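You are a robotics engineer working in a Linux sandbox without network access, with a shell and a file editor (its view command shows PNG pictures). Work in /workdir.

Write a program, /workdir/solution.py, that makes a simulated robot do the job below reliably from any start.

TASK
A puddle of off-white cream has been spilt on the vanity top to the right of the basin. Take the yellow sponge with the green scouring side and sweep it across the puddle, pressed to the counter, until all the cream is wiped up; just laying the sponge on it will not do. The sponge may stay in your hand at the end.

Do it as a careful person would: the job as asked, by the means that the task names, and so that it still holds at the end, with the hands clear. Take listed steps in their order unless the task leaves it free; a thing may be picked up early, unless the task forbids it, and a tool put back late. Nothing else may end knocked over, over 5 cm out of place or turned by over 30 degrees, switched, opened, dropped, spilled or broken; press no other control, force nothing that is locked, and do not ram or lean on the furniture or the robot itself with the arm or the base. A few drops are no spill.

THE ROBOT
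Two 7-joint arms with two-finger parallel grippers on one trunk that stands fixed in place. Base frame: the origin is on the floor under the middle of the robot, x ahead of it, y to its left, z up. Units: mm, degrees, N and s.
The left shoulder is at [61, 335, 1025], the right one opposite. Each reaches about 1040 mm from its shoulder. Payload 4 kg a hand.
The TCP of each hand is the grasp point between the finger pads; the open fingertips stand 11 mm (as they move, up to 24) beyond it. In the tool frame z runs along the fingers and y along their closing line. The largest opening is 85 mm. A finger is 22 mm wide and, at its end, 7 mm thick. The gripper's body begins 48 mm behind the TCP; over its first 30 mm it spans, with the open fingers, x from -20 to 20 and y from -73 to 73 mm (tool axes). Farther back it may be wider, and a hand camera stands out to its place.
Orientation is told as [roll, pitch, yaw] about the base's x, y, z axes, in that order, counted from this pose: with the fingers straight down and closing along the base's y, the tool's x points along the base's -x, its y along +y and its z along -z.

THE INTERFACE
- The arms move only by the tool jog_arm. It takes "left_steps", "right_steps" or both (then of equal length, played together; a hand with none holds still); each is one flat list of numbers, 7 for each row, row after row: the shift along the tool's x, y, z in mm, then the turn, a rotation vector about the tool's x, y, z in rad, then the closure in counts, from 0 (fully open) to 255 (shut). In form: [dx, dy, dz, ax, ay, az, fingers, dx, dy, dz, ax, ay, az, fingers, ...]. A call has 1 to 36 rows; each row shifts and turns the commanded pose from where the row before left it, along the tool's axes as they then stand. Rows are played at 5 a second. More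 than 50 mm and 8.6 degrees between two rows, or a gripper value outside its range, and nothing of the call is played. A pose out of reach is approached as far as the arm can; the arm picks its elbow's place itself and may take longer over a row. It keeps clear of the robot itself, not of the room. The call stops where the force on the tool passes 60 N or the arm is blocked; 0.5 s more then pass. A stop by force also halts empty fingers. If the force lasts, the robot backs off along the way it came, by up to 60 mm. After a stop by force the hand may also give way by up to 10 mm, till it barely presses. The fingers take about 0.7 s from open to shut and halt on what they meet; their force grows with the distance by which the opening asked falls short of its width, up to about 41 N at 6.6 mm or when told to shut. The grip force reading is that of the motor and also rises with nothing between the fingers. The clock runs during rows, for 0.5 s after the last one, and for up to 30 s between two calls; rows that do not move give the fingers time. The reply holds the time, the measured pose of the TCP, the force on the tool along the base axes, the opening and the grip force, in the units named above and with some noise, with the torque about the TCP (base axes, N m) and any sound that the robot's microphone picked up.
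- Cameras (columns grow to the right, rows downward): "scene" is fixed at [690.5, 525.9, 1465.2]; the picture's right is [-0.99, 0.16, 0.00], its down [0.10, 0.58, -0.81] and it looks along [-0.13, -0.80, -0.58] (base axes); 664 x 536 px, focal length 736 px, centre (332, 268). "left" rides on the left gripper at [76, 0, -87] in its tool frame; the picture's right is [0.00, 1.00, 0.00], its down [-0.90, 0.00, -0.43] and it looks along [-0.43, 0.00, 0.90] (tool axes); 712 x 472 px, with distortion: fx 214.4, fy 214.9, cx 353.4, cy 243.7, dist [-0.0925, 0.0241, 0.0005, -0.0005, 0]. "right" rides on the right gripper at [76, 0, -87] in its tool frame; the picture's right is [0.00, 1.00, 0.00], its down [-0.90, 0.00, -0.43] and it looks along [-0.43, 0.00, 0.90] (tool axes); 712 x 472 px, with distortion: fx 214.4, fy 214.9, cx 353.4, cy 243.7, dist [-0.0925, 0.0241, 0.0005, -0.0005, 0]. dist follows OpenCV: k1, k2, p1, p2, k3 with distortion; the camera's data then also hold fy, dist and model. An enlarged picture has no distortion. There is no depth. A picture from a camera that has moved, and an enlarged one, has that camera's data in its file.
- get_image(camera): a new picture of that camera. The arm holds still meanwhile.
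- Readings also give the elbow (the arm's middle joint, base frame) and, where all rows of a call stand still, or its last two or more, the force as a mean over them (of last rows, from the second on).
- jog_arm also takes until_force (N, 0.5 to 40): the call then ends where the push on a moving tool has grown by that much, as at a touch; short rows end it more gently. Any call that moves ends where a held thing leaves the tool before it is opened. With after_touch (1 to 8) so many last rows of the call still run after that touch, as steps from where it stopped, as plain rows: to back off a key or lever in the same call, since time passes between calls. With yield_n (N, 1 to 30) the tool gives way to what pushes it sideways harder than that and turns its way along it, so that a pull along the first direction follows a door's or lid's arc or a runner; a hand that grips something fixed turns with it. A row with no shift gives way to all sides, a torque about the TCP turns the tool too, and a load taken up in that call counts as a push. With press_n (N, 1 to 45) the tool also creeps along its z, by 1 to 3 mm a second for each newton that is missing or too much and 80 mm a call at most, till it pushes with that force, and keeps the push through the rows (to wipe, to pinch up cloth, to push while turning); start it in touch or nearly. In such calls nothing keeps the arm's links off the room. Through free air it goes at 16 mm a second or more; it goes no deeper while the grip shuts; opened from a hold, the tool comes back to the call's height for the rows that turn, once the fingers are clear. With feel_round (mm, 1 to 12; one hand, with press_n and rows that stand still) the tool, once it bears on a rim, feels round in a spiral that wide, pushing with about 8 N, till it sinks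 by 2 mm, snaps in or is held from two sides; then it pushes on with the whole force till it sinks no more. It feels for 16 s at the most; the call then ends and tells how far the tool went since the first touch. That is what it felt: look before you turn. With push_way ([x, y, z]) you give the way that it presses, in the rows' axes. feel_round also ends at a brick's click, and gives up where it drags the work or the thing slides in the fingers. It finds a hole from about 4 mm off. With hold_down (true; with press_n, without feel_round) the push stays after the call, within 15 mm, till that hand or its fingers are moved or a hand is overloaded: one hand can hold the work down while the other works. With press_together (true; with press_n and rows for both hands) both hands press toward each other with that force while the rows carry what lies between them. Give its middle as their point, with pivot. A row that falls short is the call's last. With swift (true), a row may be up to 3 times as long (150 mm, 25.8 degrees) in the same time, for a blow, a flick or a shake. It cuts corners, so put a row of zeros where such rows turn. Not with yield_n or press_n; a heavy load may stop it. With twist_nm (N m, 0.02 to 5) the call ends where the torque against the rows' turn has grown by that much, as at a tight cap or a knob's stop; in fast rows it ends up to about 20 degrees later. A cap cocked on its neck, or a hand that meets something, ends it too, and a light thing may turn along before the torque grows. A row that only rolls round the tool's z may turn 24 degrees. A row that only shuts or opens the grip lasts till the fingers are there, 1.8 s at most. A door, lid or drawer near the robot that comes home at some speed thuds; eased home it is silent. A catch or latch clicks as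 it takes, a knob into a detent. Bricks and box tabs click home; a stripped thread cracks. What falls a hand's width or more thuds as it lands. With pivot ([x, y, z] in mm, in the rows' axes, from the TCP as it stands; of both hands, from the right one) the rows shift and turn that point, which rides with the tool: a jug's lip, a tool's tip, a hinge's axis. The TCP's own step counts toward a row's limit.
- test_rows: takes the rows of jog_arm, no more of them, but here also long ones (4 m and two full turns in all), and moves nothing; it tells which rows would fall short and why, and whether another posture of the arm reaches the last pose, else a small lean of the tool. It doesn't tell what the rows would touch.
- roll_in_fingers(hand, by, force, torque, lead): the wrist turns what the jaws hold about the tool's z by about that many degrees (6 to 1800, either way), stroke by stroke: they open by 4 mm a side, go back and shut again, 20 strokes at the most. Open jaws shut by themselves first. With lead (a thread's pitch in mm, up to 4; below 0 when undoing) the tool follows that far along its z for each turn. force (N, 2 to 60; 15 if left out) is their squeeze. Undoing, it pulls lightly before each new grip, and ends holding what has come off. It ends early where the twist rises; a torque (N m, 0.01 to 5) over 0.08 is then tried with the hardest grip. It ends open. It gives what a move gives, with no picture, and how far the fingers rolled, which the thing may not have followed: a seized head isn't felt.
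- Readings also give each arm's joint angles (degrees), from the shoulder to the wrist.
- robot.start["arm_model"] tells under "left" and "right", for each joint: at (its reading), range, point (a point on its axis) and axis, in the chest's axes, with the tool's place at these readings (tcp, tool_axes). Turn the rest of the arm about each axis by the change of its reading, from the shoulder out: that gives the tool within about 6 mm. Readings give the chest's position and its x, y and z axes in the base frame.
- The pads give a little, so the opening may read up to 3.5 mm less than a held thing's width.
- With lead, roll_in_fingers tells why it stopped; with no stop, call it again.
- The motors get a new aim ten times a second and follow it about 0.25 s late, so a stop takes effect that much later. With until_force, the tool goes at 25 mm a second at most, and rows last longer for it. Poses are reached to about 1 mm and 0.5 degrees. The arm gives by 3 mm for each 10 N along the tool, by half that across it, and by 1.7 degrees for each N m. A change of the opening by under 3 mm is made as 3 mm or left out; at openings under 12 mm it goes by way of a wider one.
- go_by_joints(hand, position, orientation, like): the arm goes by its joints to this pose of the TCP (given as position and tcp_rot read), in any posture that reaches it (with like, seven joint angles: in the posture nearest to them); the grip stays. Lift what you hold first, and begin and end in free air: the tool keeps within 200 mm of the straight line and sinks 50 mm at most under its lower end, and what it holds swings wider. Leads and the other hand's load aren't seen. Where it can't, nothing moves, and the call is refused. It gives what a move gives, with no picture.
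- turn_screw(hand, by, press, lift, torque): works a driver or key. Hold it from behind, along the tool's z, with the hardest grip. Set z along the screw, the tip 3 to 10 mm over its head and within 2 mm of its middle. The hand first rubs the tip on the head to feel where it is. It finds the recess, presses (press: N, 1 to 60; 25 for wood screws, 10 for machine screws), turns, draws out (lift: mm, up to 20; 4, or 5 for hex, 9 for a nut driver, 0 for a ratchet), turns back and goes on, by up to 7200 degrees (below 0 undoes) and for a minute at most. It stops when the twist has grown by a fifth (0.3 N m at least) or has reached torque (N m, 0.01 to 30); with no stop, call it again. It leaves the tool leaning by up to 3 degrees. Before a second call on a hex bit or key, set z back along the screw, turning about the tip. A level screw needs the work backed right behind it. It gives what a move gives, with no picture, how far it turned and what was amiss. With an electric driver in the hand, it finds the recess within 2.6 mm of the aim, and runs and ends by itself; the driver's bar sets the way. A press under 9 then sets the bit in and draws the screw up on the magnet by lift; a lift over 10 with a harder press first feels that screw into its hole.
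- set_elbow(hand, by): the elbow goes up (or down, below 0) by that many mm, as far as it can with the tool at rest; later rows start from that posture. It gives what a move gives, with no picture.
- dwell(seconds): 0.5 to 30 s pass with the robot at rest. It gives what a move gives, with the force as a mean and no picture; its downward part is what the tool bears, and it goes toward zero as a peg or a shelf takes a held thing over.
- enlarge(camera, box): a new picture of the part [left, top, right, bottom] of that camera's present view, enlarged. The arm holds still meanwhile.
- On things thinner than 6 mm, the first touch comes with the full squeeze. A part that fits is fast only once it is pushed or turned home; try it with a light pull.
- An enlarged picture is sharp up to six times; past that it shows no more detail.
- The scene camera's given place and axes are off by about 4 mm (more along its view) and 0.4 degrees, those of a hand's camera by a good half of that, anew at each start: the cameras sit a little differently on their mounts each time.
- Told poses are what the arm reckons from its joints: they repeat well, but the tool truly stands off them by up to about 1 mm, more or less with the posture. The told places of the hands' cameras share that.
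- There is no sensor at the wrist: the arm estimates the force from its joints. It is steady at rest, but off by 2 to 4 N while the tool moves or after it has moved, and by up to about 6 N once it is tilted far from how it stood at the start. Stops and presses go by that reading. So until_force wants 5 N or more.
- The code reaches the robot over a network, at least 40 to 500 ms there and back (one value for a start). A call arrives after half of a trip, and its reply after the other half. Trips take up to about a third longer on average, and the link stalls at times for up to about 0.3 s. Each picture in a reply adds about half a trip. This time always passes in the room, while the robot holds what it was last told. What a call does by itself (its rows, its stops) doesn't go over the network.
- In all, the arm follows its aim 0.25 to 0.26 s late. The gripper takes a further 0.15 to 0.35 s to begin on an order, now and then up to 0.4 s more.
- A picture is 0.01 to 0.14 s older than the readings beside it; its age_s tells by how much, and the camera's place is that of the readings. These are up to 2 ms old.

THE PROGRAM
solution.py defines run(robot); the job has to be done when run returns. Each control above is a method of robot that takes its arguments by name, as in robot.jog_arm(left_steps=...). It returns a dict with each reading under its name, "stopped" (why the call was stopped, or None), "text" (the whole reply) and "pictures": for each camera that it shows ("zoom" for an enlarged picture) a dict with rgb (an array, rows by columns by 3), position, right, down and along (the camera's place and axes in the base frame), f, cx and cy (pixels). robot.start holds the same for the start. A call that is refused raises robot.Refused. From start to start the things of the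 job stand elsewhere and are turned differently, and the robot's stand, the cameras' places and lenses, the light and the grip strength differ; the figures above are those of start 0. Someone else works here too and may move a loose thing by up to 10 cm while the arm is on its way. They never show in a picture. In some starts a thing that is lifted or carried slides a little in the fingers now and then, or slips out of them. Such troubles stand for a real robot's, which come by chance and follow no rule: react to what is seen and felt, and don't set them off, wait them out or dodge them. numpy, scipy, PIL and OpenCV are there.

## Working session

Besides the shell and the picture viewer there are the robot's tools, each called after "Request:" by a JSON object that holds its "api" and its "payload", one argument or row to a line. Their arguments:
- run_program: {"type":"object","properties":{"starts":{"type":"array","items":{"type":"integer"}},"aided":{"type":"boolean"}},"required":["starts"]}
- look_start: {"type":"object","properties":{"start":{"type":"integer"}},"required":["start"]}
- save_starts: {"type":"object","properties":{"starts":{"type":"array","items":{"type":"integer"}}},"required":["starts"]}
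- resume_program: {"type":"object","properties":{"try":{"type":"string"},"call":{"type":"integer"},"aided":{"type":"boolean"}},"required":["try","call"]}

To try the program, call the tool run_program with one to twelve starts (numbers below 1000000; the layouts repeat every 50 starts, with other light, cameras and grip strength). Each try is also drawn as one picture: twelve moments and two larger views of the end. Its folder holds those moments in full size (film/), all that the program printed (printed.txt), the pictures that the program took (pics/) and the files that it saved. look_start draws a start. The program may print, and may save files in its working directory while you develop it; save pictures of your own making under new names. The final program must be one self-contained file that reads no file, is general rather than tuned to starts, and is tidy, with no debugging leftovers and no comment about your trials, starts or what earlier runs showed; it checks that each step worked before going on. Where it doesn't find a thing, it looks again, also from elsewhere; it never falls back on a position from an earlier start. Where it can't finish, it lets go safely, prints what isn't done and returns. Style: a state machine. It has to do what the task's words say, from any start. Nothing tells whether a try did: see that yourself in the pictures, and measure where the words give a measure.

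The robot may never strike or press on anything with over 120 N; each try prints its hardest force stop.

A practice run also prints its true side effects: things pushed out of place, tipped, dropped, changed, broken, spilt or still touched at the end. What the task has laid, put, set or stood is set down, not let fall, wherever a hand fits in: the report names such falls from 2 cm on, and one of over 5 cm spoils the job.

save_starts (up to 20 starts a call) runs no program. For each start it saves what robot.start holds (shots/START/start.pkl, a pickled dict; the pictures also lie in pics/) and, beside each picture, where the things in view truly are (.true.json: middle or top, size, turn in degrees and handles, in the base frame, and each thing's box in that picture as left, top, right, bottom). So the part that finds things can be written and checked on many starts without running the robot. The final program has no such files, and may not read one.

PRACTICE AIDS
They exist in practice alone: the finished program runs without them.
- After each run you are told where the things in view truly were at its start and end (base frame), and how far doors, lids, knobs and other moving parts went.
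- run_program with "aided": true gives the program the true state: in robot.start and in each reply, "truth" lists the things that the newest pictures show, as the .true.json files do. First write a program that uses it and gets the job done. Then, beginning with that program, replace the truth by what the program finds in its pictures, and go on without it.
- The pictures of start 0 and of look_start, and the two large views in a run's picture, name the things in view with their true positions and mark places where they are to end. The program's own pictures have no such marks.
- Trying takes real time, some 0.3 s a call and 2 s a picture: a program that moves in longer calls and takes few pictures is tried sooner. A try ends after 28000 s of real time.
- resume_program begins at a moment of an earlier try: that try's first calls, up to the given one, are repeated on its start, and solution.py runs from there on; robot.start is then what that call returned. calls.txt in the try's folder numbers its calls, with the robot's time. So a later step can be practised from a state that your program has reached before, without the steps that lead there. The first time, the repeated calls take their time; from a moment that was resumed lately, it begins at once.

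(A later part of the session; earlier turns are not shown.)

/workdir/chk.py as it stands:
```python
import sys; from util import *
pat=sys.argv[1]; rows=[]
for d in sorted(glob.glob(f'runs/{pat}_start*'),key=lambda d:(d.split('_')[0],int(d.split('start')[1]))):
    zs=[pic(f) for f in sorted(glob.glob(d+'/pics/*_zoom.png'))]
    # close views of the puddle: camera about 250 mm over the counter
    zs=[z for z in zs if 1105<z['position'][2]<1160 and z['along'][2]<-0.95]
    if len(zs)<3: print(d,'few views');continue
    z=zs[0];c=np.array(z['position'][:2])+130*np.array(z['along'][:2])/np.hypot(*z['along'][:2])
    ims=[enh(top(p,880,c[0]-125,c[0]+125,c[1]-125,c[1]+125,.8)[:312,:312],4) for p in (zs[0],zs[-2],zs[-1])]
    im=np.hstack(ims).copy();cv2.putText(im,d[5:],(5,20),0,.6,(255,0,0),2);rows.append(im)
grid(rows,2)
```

View /workdir/m0.png

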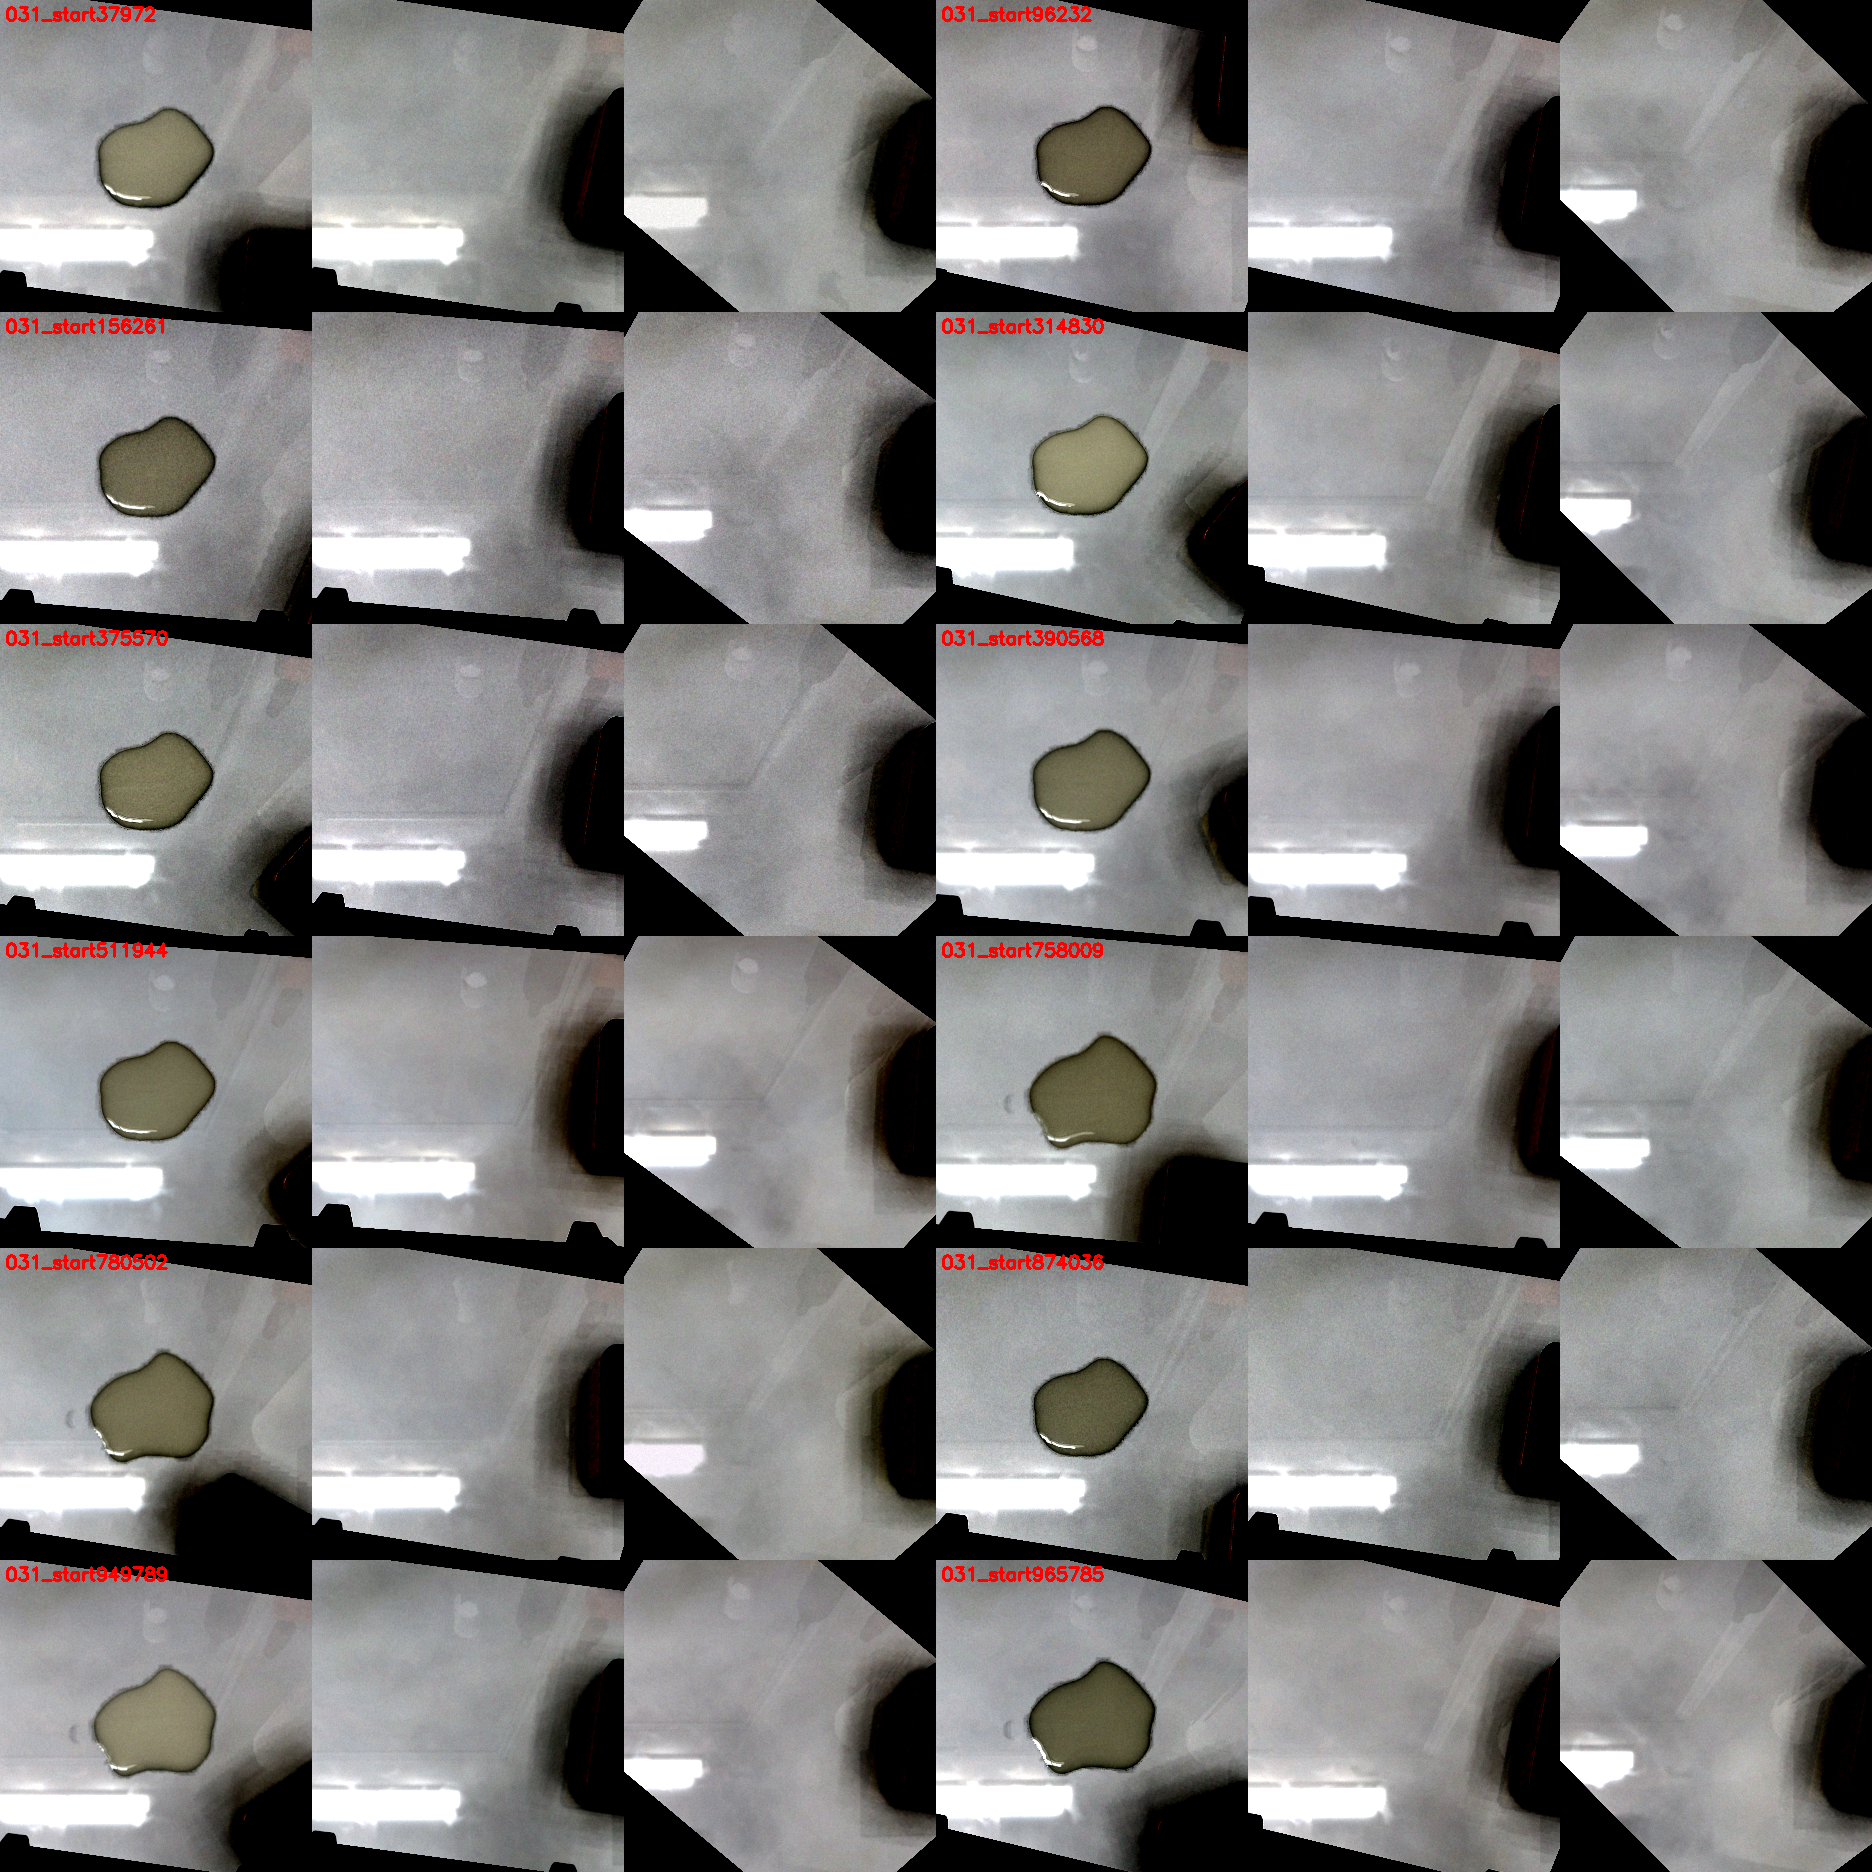

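Request:
{"api": "run_program", "payload": {
  "starts": [88588,57664,753225,186956,862955,254313,774184,601095,46621,574624,296231,942101]
}}

```text
start 88588: the program ran to its end; ended at 83 s after 47 calls; force stops 0; side effects: none; picture: runs/032_start88588/film.png
truly, at the start (base frame, mm): sponge middle [788.0, -28.0, 896.0]; makeup mirror head middle [788.0, -308.0, 1173.0], turned to 37.0 degrees (shut -20.0, open 200.0); night light middle [629.0, -532.0, 1218.0], turned 180.0 degrees; mirror cord middle [691.0, -367.0, 887.0]; mirror light knob middle [759.0, -265.0, 918.0], turned to 0.0 degrees (shut 0.0, open 90.0)
truly, at the end (base frame, mm): sponge middle [763.0, -37.0, 896.0]; pink lotion cap middle [938.0, -64.0, 998.0], turned -96.0 degrees; pink lotion bottle middle [938.0, -64.0, 937.0], turned -96.0 degrees; black body mist bottle middle [993.0, -10.0, 968.0], turned -102.0 degrees; paper towel roll middle [885.0, -150.0, 1021.0], turned 110.0 degrees; mouthwash bottle middle [1078.0, 69.0, 1009.0], turned -104.0 degrees; makeup mirror head middle [788.0, -308.0, 1173.0], turned to 37.0 degrees (shut -20.0, open 200.0); mirror cord middle [691.0, -367.0, 887.0]; brow gel bottle middle [1022.0, -65.0, 927.0], turned -90.0 degrees; tissue box middle [716.0, -480.0, 936.0], turned -90.0 degrees; roll-on perfume bottle middle [1005.0, -117.0, 929.0], turned -90.0 degrees; purple body mist bottle middle [1088.0, -13.0, 957.0], turned -60.0 degrees
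truly, parts that move: makeup mirror head turns from -20 (shut) to 200 (open) degrees: 37 at the start, 37 to 37 on the way, 37 at the end; mirror light knob turns from 0 (shut) to 90 (open) degrees: 0 at the start, 0 to 0 on the way, 0 at the end; pink lotion spray button slides from 0 (shut) to 5 (open) mm: -0 at the start, -0 to -0 on the way, -0 at the end; cold tap lever turns from 0 (shut) to 75 (open) degrees: 0 at the start, 0 to 0 on the way, 0 at the end; right vanity drawer slides from 0 (shut) to 360 (open) mm: 0 at the start, 0 to 0 on the way, 0 at the end
Done: the cream is wiped up and the sponge lies on the counter.

start 57664: the program ran to its end; ended at 97 s after 57 calls; force stops 0; side effects: none; picture: runs/032_start57664/film.png
truly, at the start (base frame, mm): sponge middle [944.0, 86.0, 896.0]
truly, at the end (base frame, mm): sponge middle [814.0, 13.0, 896.0]; night light middle [679.0, -482.0, 1218.0], turned 180.0 degrees; pink lotion spray button middle [988.0, -14.0, 1006.0], slid to -0.0 (shut 0.0, open 5.0); pink lotion cap middle [988.0, -14.0, 998.0], turned -96.0 degrees; pink lotion bottle middle [988.0, -14.0, 937.0], turned -96.0 degrees; black body mist cap middle [1043.0, 40.0, 1062.0], turned -102.0 degrees; black body mist bottle middle [1043.0, 40.0, 968.0], turned -102.0 degrees; paper towel roll middle [935.0, -100.0, 1021.0], turned 110.0 degrees; mouthwash bottle middle [1128.0, 119.0, 1009.0], turned -104.0 degrees; brow gel bottle middle [1072.0, -15.0, 927.0], turned -90.0 degrees; roll-on perfume bottle middle [1055.0, -67.0, 929.0], turned -90.0 degrees; mirror light knob middle [809.0, -215.0, 918.0], turned to 0.0 degrees (shut 0.0, open 90.0)
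truly, parts that move: pink lotion spray button slides from 0 (shut) to 5 (open) mm: -0 at the start, -0 to -0 on the way, -0 at the end; mirror light knob turns from 0 (shut) to 90 (open) degrees: 0 at the start, 0 to 0 on the way, 0 at the end; cold tap lever turns from 0 (shut) to 75 (open) degrees: 0 at the start, 0 to 0 on the way, 0 at the end; hair mist spray button slides from 0 (shut) to 5 (open) mm: -0 at the start, -0 to -0 on the way, -0 at the end; right vanity drawer slides from 0 (shut) to 360 (open) mm: 0 at the start, 0 to 0 on the way, 0 at the end
Done: the cream is wiped up and the sponge lies on the counter.

start 753225: the program ran to its end; ended at 89 s after 46 calls; force stops 0; side effects: none; picture: runs/032_start753225/film.png
truly, at the start (base frame, mm): sponge middle [652.0, -44.0, 896.0]; makeup mirror head middle [738.0, -308.0, 1173.0], turned to 37.0 degrees (shut -20.0, open 200.0); mirror light knob middle [709.0, -265.0, 918.0], turned to 0.0 degrees (shut 0.0, open 90.0); mirror cord middle [641.0, -367.0, 887.0]; makeup mirror middle [738.0, -308.0, 1030.0], turned -146.0 degrees; paper towel roll middle [835.0, -150.0, 1021.0], turned 110.0 degrees; tissue box middle [666.0, -480.0, 936.0], turned -90.0 degrees
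truly, at the end (base frame, mm): sponge middle [710.0, -34.0, 896.0]; night light middle [579.0, -532.0, 1218.0], turned 180.0 degrees; pink lotion cap middle [888.0, -64.0, 998.0], turned -96.0 degrees; makeup mirror head middle [738.0, -308.0, 1173.0], turned to 37.0 degrees (shut -20.0, open 200.0); pink lotion bottle middle [888.0, -64.0, 937.0], turned -96.0 degrees; black body mist bottle middle [943.0, -10.0, 968.0], turned -102.0 degrees; mirror cord middle [641.0, -367.0, 887.0]; paper towel roll middle [835.0, -150.0, 1021.0], turned 110.0 degrees; tissue box middle [666.0, -480.0, 936.0], turned -90.0 degrees; mouthwash bottle middle [1028.0, 69.0, 1009.0], turned -104.0 degrees; mirror light knob middle [709.0, -265.0, 918.0], turned to 0.0 degrees (shut 0.0, open 90.0); brow gel bottle middle [972.0, -65.0, 927.0], turned -90.0 degrees; makeup mirror middle [738.0, -308.0, 1030.0], turned -146.0 degrees; roll-on perfume bottle middle [955.0, -117.0, 929.0], turned -90.0 degrees
truly, parts that move: makeup mirror head turns from -20 (shut) to 200 (open) degrees: 37 at the start, 37 to 37 on the way, 37 at the end; mirror light knob turns from 0 (shut) to 90 (open) degrees: 0 at the start, 0 to 0 on the way, 0 at the end; pink lotion spray button slides from 0 (shut) to 5 (open) mm: -0 at the start, -0 to -0 on the way, -0 at the end; cold tap lever turns from 0 (shut) to 75 (open) degrees: 0 at the start, 0 to 0 on the way, 0 at the end; right vanity drawer slides from 0 (shut) to 360 (open) mm: 0 at the start, 0 to 0 on the way, 0 at the end; eye wash box flap turns from 0 (shut) to 160 (open) degrees: -0 at the start, -0 to -0 on the way, -0 at the end
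Done: the cream is wiped up and the sponge lies on the counter.

start 186956: the program ran to its end; ended at 81 s after 45 calls; force stops 0; side effects: none; picture: runs/032_start186956/film.png
truly, at the start (base frame, mm): sponge middle [720.0, -93.0, 896.0]; makeup mirror head middle [788.0, -358.0, 1173.0], turned to 37.0 degrees (shut -20.0, open 200.0); night light switch middle [634.0, -561.0, 1178.0], slid to 0.0 (shut 0.0, open 10.0); night light middle [629.0, -582.0, 1218.0], turned 180.0 degrees; mirror light knob middle [759.0, -315.0, 918.0], turned to 0.0 degrees (shut 0.0, open 90.0); mirror cord middle [691.0, -417.0, 887.0]
truly, at the end (base frame, mm): sponge middle [760.0, -84.0, 896.0]; pink lotion cap middle [938.0, -114.0, 998.0], turned -96.0 degrees; pink lotion bottle middle [938.0, -114.0, 937.0], turned -96.0 degrees; black body mist bottle middle [993.0, -60.0, 968.0], turned -102.0 degrees; paper towel roll middle [885.0, -200.0, 1021.0], turned 110.0 degrees; mouthwash bottle middle [1078.0, 19.0, 1009.0], turned -104.0 degrees; makeup mirror head middle [788.0, -358.0, 1173.0], turned to 37.0 degrees (shut -20.0, open 200.0); mirror cord middle [691.0, -417.0, 887.0]; brow gel bottle middle [1022.0, -115.0, 927.0], turned -90.0 degrees; roll-on perfume bottle middle [1005.0, -167.0, 929.0], turned -90.0 degrees; purple body mist bottle middle [1088.0, -63.0, 957.0], turned -60.0 degrees; tissue box middle [716.0, -530.0, 936.0], turned -90.0 degrees
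truly, parts that move: makeup mirror head turns from -20 (shut) to 200 (open) degrees: 37 at the start, 37 to 37 on the way, 37 at the end; night light switch slides from 0 (shut) to 10 (open) mm: 0 at the start, 0 to 0 on the way, 0 at the end; mirror light knob turns from 0 (shut) to 90 (open) degrees: 0 at the start, 0 to 0 on the way, 0 at the end; pink lotion spray button slides from 0 (shut) to 5 (open) mm: -0 at the start, -0 to -0 on the way, -0 at the end; cold tap lever turns from 0 (shut) to 75 (open) degrees: 0 at the start, 0 to 0 on the way, 0 at the end; right vanity drawer slides from 0 (shut) to 360 (open) mm: 0 at the start, 0 to 0 on the way, 0 at the end
Done: the cream is wiped up and the sponge lies on the counter.

start 862955: the program ran to its end; ended at 82 s after 48 calls; force stops 0; side effects: none; picture: runs/032_start862955/film.png
truly, at the start (base frame, mm): sponge middle [791.0, -76.0, 896.0]; mirror cord middle [741.0, -417.0, 887.0]; mirror light knob middle [809.0, -315.0, 918.0], turned to 0.0 degrees (shut 0.0, open 90.0)
truly, at the end (base frame, mm): sponge middle [807.0, -86.0, 896.0]; pink lotion spray button middle [988.0, -114.0, 1006.0], slid to -0.0 (shut 0.0, open 5.0); pink lotion cap middle [988.0, -114.0, 998.0], turned -96.0 degrees; pink lotion bottle middle [988.0, -114.0, 937.0], turned -96.0 degrees; black body mist bottle middle [1043.0, -60.0, 968.0], turned -102.0 degrees; paper towel roll middle [935.0, -200.0, 1021.0], turned 110.0 degrees; mouthwash bottle middle [1128.0, 19.0, 1009.0], turned -104.0 degrees; brow gel bottle middle [1072.0, -115.0, 927.0], turned -90.0 degrees; roll-on perfume bottle middle [1055.0, -167.0, 929.0], turned -90.0 degrees
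truly, parts that move: mirror light knob turns from 0 (shut) to 90 (open) degrees: 0 at the start, 0 to 0 on the way, 0 at the end; pink lotion spray button slides from 0 (shut) to 5 (open) mm: -0 at the start, -0 to -0 on the way, -0 at the end; cold tap lever turns from 0 (shut) to 75 (open) degrees: 0 at the start, 0 to 0 on the way, 0 at the end; makeup mirror head turns from -20 (shut) to 200 (open) degrees: 37 at the start, 37 to 37 on the way, 37 at the end; right vanity drawer slides from 0 (shut) to 360 (open) mm: 0 at the start, 0 to 0 on the way, 0 at the end; eye wash box flap turns from 0 (shut) to 160 (open) degrees: -0 at the start, -0 to -0 on the way, -0 at the end
Done: the cream is wiped up and the sponge lies on the counter.

start 254313: the program ran to its end; ended at 94 s after 54 calls; force stops 0; side effects: none; picture: runs/032_start254313/film.png
truly, at the start (base frame, mm): sponge middle [864.0, -25.0, 896.0]; night light switch middle [684.0, -511.0, 1178.0], slid to 0.0 (shut 0.0, open 10.0); makeup mirror head middle [838.0, -308.0, 1173.0], turned to 37.0 degrees (shut -20.0, open 200.0); night light middle [679.0, -532.0, 1218.0], turned 180.0 degrees
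truly, at the end (base frame, mm): sponge middle [811.0, -36.0, 896.0]; night light switch middle [684.0, -511.0, 1178.0], slid to 0.0 (shut 0.0, open 10.0); pink lotion spray button middle [988.0, -64.0, 1006.0], slid to -0.0 (shut 0.0, open 5.0); pink lotion cap middle [988.0, -64.0, 998.0], turned -96.0 degrees; night light middle [679.0, -532.0, 1218.0], turned 180.0 degrees; pink lotion bottle middle [988.0, -64.0, 937.0], turned -96.0 degrees; black body mist bottle middle [1043.0, -10.0, 968.0], turned -102.0 degrees; paper towel roll middle [935.0, -150.0, 1021.0], turned 110.0 degrees; mouthwash bottle middle [1128.0, 69.0, 1009.0], turned -104.0 degrees; brow gel bottle middle [1072.0, -65.0, 927.0], turned -90.0 degrees; roll-on perfume bottle middle [1055.0, -117.0, 929.0], turned -90.0 degrees
truly, parts that move: night light switch slides from 0 (shut) to 10 (open) mm: 0 at the start, 0 to 0 on the way, 0 at the end; makeup mirror head turns from -20 (shut) to 200 (open) degrees: 37 at the start, 37 to 37 on the way, 37 at the end; pink lotion spray button slides from 0 (shut) to 5 (open) mm: -0 at the start, -0 to -0 on the way, -0 at the end; mirror light knob turns from 0 (shut) to 90 (open) degrees: 0 at the start, 0 to 0 on the way, 0 at the end; cold tap lever turns from 0 (shut) to 75 (open) degrees: 0 at the start, 0 to 0 on the way, 0 at the end; hair mist spray button slides from 0 (shut) to 5 (open) mm: -0 at the start, -0 to -0 on the way, -0 at the end; right vanity drawer slides from 0 (shut) to 360 (open) mm: 0 at the start, 0 to 0 on the way, 0 at the end
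Done: the cream is wiped up and the sponge lies on the counter.

start 774184: the program ran to its end; ended at 84 s after 46 calls; force stops 0; side effects: none; picture: runs/032_start774184/film.png
truly, at the start (base frame, mm): sponge middle [641.0, -64.0, 896.0]; makeup mirror head middle [738.0, -358.0, 1173.0], turned to 37.0 degrees (shut -20.0, open 200.0); mirror light knob middle [709.0, -315.0, 918.0], turned to 0.0 degrees (shut 0.0, open 90.0); mirror cord middle [641.0, -417.0, 887.0]; makeup mirror middle [738.0, -358.0, 1030.0], turned -146.0 degrees; paper towel roll middle [835.0, -200.0, 1021.0], turned 110.0 degrees; tissue box middle [666.0, -530.0, 936.0], turned -90.0 degrees
truly, at the end (base frame, mm): sponge middle [706.0, -83.0, 896.0]; night light switch middle [584.0, -561.0, 1178.0], slid to 0.0 (shut 0.0, open 10.0); night light middle [579.0, -582.0, 1218.0], turned 180.0 degrees; makeup mirror head middle [738.0, -358.0, 1173.0], turned to 37.0 degrees (shut -20.0, open 200.0); pink lotion bottle middle [888.0, -114.0, 937.0], turned -96.0 degrees; black body mist bottle middle [943.0, -60.0, 968.0], turned -102.0 degrees; mirror cord middle [641.0, -417.0, 887.0]; paper towel roll middle [835.0, -200.0, 1021.0], turned 110.0 degrees; mouthwash bottle middle [1028.0, 19.0, 1009.0], turned -104.0 degrees; mirror light knob middle [709.0, -315.0, 918.0], turned to 0.0 degrees (shut 0.0, open 90.0); tissue box middle [666.0, -530.0, 936.0], turned -90.0 degrees; brow gel bottle middle [972.0, -115.0, 927.0], turned -90.0 degrees; makeup mirror middle [738.0, -358.0, 1030.0], turned -146.0 degrees; roll-on perfume bottle middle [955.0, -167.0, 929.0], turned -90.0 degrees
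truly, parts that move: makeup mirror head turns from -20 (shut) to 200 (open) degrees: 37 at the start, 37 to 37 on the way, 37 at the end; mirror light knob turns from 0 (shut) to 90 (open) degrees: 0 at the start, 0 to 0 on the way, 0 at the end; pink lotion spray button slides from 0 (shut) to 5 (open) mm: -0 at the start, -0 to -0 on the way, -0 at the end; cold tap lever turns from 0 (shut) to 75 (open) degrees: 0 at the start, 0 to 0 on the way, 0 at the end; right vanity drawer slides from 0 (shut) to 360 (open) mm: 0 at the start, 0 to 0 on the way, 0 at the end; hot tap lever turns from 0 (shut) to 75 (open) degrees: 0 at the start, 0 to 0 on the way, 0 at the end; right basin door turns from 0 (shut) to 100 (open) degrees: 0 at the start, 0 to 0 on the way, 0 at the end; night light switch slides from 0 (shut) to 10 (open) mm: 0 at the start, 0 to 0 on the way, 0 at the end
Done: the cream is wiped up and the sponge lies on the counter.

start 601095: the program ran to its end; ended at 77 s after 47 calls; force stops 0; side effects: none; picture: runs/032_start601095/film.png
truly, at the start (base frame, mm): sponge middle [739.0, -22.0, 896.0]
truly, at the end (base frame, mm): sponge middle [759.0, -35.0, 896.0]; pink lotion cap middle [938.0, -64.0, 998.0], turned -96.0 degrees; pink lotion bottle middle [938.0, -64.0, 937.0], turned -96.0 degrees; black body mist bottle middle [993.0, -10.0, 968.0], turned -102.0 degrees; paper towel roll middle [885.0, -150.0, 1021.0], turned 110.0 degrees; makeup mirror head middle [788.0, -308.0, 1173.0], turned to 37.0 degrees (shut -20.0, open 200.0); mirror cord middle [691.0, -367.0, 887.0]; mouthwash bottle middle [1078.0, 69.0, 1009.0], turned -104.0 degrees; tissue box middle [716.0, -480.0, 936.0], turned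 -90.0 degrees; brow gel bottle middle [1022.0, -65.0, 927.0], turned -90.0 degrees; roll-on perfume bottle middle [1005.0, -117.0, 929.0], turned -90.0 degrees
truly, parts that move: night light switch slides from 0 (shut) to 10 (open) mm: 0 at the start, 0 to 0 on the way, 0 at the end; makeup mirror head turns from -20 (shut) to 200 (open) degrees: 37 at the start, 37 to 37 on the way, 37 at the end; pink lotion spray button slides from 0 (shut) to 5 (open) mm: -0 at the start, -0 to -0 on the way, -0 at the end; mirror light knob turns from 0 (shut) to 90 (open) degrees: 0 at the start, 0 to 0 on the way, 0 at the end; cold tap lever turns from 0 (shut) to 75 (open) degrees: 0 at the start, 0 to 0 on the way, 0 at the end; right vanity drawer slides from 0 (shut) to 360 (open) mm: 0 at the start, 0 to 0 on the way, 0 at the end; right basin door turns from 0 (shut) to 100 (open) degrees: 0 at the start, 0 to 0 on the way, 0 at the end
Done: the cream is wiped up and the sponge lies on the counter.

start 46621: the program ran to its end; ended at 86 s after 46 calls; force stops 0; side effects: none; picture: runs/032_start46621/film.png
truly, at the start (base frame, mm): sponge middle [687.0, -63.0, 896.0]
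truly, at the end (base frame, mm): sponge middle [761.0, -38.0, 896.0]; night light middle [629.0, -532.0, 1218.0], turned 180.0 degrees; pink lotion bottle middle [938.0, -64.0, 937.0], turned -96.0 degrees; black body mist bottle middle [993.0, -10.0, 968.0], turned -102.0 degrees; paper towel roll middle [885.0, -150.0, 1021.0], turned 110.0 degrees; makeup mirror head middle [788.0, -308.0, 1173.0], turned to 37.0 degrees (shut -20.0, open 200.0); mirror cord middle [691.0, -367.0, 887.0]; mouthwash bottle middle [1078.0, 69.0, 1009.0], turned -104.0 degrees; brow gel bottle middle [1022.0, -65.0, 927.0], turned -90.0 degrees; tissue box middle [716.0, -480.0, 936.0], turned -90.0 degrees; roll-on perfume bottle middle [1005.0, -117.0, 929.0], turned -90.0 degrees
truly, parts that move: makeup mirror head turns from -20 (shut) to 200 (open) degrees: 37 at the start, 37 to 37 on the way, 37 at the end; pink lotion spray button slides from 0 (shut) to 5 (open) mm: -0 at the start, -0 to -0 on the way, -0 at the end; mirror light knob turns from 0 (shut) to 90 (open) degrees: 0 at the start, 0 to 0 on the way, 0 at the end; cold tap lever turns from 0 (shut) to 75 (open) degrees: 0 at the start, 0 to 0 on the way, 0 at the end; right vanity drawer slides from 0 (shut) to 360 (open) mm: 0 at the start, 0 to 0 on the way, 0 at the end
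Done: the cream is wiped up and the sponge lies on the counter.

start 574624: the program ran to its end; ended at 87 s after 46 calls; force stops 0; side effects: none; picture: runs/032_start574624/film.png
truly, at the start (base frame, mm): sponge middle [696.0, -2.0, 896.0]; mirror light knob middle [759.0, -265.0, 918.0], turned to 0.0 degrees (shut 0.0, open 90.0); mirror cord middle [691.0, -367.0, 887.0]; makeup mirror head middle [788.0, -308.0, 1173.0], turned to 37.0 degrees (shut -20.0, open 200.0); makeup mirror middle [788.0, -308.0, 1030.0], turned -146.0 degrees
truly, at the end (base frame, mm): sponge middle [759.0, -38.0, 896.0]; pink lotion cap middle [938.0, -64.0, 998.0], turned -96.0 degrees; pink lotion bottle middle [938.0, -64.0, 937.0], turned -96.0 degrees; black body mist bottle middle [993.0, -10.0, 968.0], turned -102.0 degrees; paper towel roll middle [885.0, -150.0, 1021.0], turned 110.0 degrees; makeup mirror head middle [788.0, -308.0, 1173.0], turned to 37.0 degrees (shut -20.0, open 200.0); mouthwash bottle middle [1078.0, 69.0, 1009.0], turned -104.0 degrees; mirror cord middle [691.0, -367.0, 887.0]; brow gel bottle middle [1022.0, -65.0, 927.0], turned -90.0 degrees; tissue box middle [716.0, -480.0, 936.0], turned -90.0 degrees; roll-on perfume bottle middle [1005.0, -117.0, 929.0], turned -90.0 degrees
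truly, parts that move: mirror light knob turns from 0 (shut) to 90 (open) degrees: 0 at the start, 0 to 0 on the way, 0 at the end; makeup mirror head turns from -20 (shut) to 200 (open) degrees: 37 at the start, 37 to 37 on the way, 37 at the end; pink lotion spray button slides from 0 (shut) to 5 (open) mm: -0 at the start, -0 to -0 on the way, -0 at the end; cold tap lever turns from 0 (shut) to 75 (open) degrees: 0 at the start, 0 to 0 on the way, 0 at the end; right vanity drawer slides from 0 (shut) to 360 (open) mm: 0 at the start, 0 to 0 on the way, 0 at the end; hot tap lever turns from 0 (shut) to 75 (open) degrees: 0 at the start, 0 to 0 on the way, 0 at the end; right basin door turns from 0 (shut) to 100 (open) degrees: 0 at the start, 0 to 0 on the way, 0 at the end
Done: the cream is wiped up and the sponge lies on the counter.

start 296231: the program ran to its end; ended at 85 s after 52 calls; force stops 0; side effects: none; picture: runs/032_start296231/film.png
truly, at the start (base frame, mm): sponge middle [620.0, -112.0, 896.0]; makeup mirror head middle [738.0, -358.0, 1173.0], turned to 37.0 degrees (shut -20.0, open 200.0)
truly, at the end (base frame, mm): sponge middle [707.0, -87.0, 896.0]; night light middle [579.0, -582.0, 1218.0], turned 180.0 degrees; pink lotion cap middle [888.0, -114.0, 998.0], turned -96.0 degrees; makeup mirror head middle [738.0, -358.0, 1173.0], turned to 37.0 degrees (shut -20.0, open 200.0); pink lotion bottle middle [888.0, -114.0, 937.0], turned -96.0 degrees; black body mist bottle middle [943.0, -60.0, 968.0], turned -102.0 degrees; paper towel roll middle [835.0, -200.0, 1021.0], turned 110.0 degrees; mirror cord middle [641.0, -417.0, 887.0]; mouthwash bottle middle [1028.0, 19.0, 1009.0], turned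 -104.0 degrees; mirror light knob middle [709.0, -315.0, 918.0], turned to 0.0 degrees (shut 0.0, open 90.0); tissue box middle [666.0, -530.0, 936.0], turned -90.0 degrees; brow gel bottle middle [972.0, -115.0, 927.0], turned -90.0 degrees; makeup mirror middle [738.0, -358.0, 1030.0], turned -146.0 degrees; roll-on perfume bottle middle [955.0, -167.0, 929.0], turned -90.0 degrees; purple body mist bottle middle [1038.0, -63.0, 957.0], turned -60.0 degrees
truly, parts that move: makeup mirror head turns from -20 (shut) to 200 (open) degrees: 37 at the start, 37 to 37 on the way, 37 at the end; night light switch slides from 0 (shut) to 10 (open) mm: 0 at the start, 0 to 0 on the way, 0 at the end; mirror light knob turns from 0 (shut) to 90 (open) degrees: 0 at the start, 0 to 0 on the way, 0 at the end; pink lotion spray button slides from 0 (shut) to 5 (open) mm: -0 at the start, -0 to -0 on the way, -0 at the end; cold tap lever turns from 0 (shut) to 75 (open) degrees: 0 at the start, 0 to 0 on the way, 0 at the end; right vanity drawer slides from 0 (shut) to 360 (open) mm: 0 at the start, 0 to 0 on the way, 0 at the end
Done: the cream is wiped up and the sponge lies on the counter.

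start 942101: the program ran to its end; ended at 92 s after 47 calls; force stops 0; side effects: none; picture: runs/032_start942101/film.png
truly, at the start (base frame, mm): sponge middle [746.0, -50.0, 896.0]
truly, at the end (base frame, mm): sponge middle [814.0, -36.0, 896.0]; pink lotion cap middle [988.0, -64.0, 998.0], turned -96.0 degrees; night light switch middle [684.0, -511.0, 1178.0], slid to 0.0 (shut 0.0, open 10.0); pink lotion bottle middle [988.0, -64.0, 937.0], turned -96.0 degrees; night light middle [679.0, -532.0, 1218.0], turned 180.0 degrees; black body mist bottle middle [1043.0, -10.0, 968.0], turned -102.0 degrees; paper towel roll middle [935.0, -150.0, 1021.0], turned 110.0 degrees; mouthwash bottle middle [1128.0, 69.0, 1009.0], turned -104.0 degrees; brow gel bottle middle [1072.0, -65.0, 927.0], turned -90.0 degrees; roll-on perfume bottle middle [1055.0, -117.0, 929.0], turned -90.0 degrees
truly, parts that move: pink lotion spray button slides from 0 (shut) to 5 (open) mm: -0 at the start, -0 to -0 on the way, -0 at the end; mirror light knob turns from 0 (shut) to 90 (open) degrees: 0 at the start, 0 to 0 on the way, 0 at the end; cold tap lever turns from 0 (shut) to 75 (open) degrees: 0 at the start, 0 to 0 on the way, 0 at the end; makeup mirror head turns from -20 (shut) to 200 (open) degrees: 37 at the start, 37 to 37 on the way, 37 at the end; right vanity drawer slides from 0 (shut) to 360 (open) mm: 0 at the start, 0 to 0 on the way, 0 at the end; night light switch slides from 0 (shut) to 10 (open) mm: 0 at the start, 0 to 0 on the way, 0 at the end
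Done: the cream is wiped up and the sponge lies on the counter.
```

```bash
cd /workdir && python3 chk.py 032; for d in runs/031_start* runs/032_start*; do echo "$d $(grep -c go_by_joints $d/calls.txt) $(grep -c enlarge $d/calls.txt) $(grep -c get_image $d/calls.txt) $(grep -c jog_arm $d/calls.txt) $(grep -c dwell $d/calls.txt)"; done
```

```text
runs/031_start156261 1 5 8 31 0
runs/031_start314830 1 6 9 39 0
runs/031_start375570 1 6 9 38 0
runs/031_start37972 1 5 8 32 0
runs/031_start390568 1 5 8 33 0
runs/031_start511944 1 5 8 31 0
runs/031_start758009 1 5 8 33 0
runs/031_start780502 1 5 8 30 0
runs/031_start874036 1 5 8 32 0
runs/031_start949789 1 5 8 33 0
runs/031_start96232 1 5 8 33 0
runs/031_start965785 1 5 8 33 0
runs/032_start186956 1 5 8 31 0
runs/032_start254313 1 6 9 38 0
runs/032_start296231 1 6 12 33 0
runs/032_start46621 1 5 8 32 0
runs/032_start574624 1 5 8 32 0
runs/032_start57664 1 6 11 39 0
runs/032_start601095 1 5 8 33 0
runs/032_start753225 1 5 8 32 0
runs/032_start774184 1 5 8 32 0
runs/032_start862955 1 5 8 34 0
runs/032_start88588 1 5 8 33 0
runs/032_start942101 1 5 8 33 0
```

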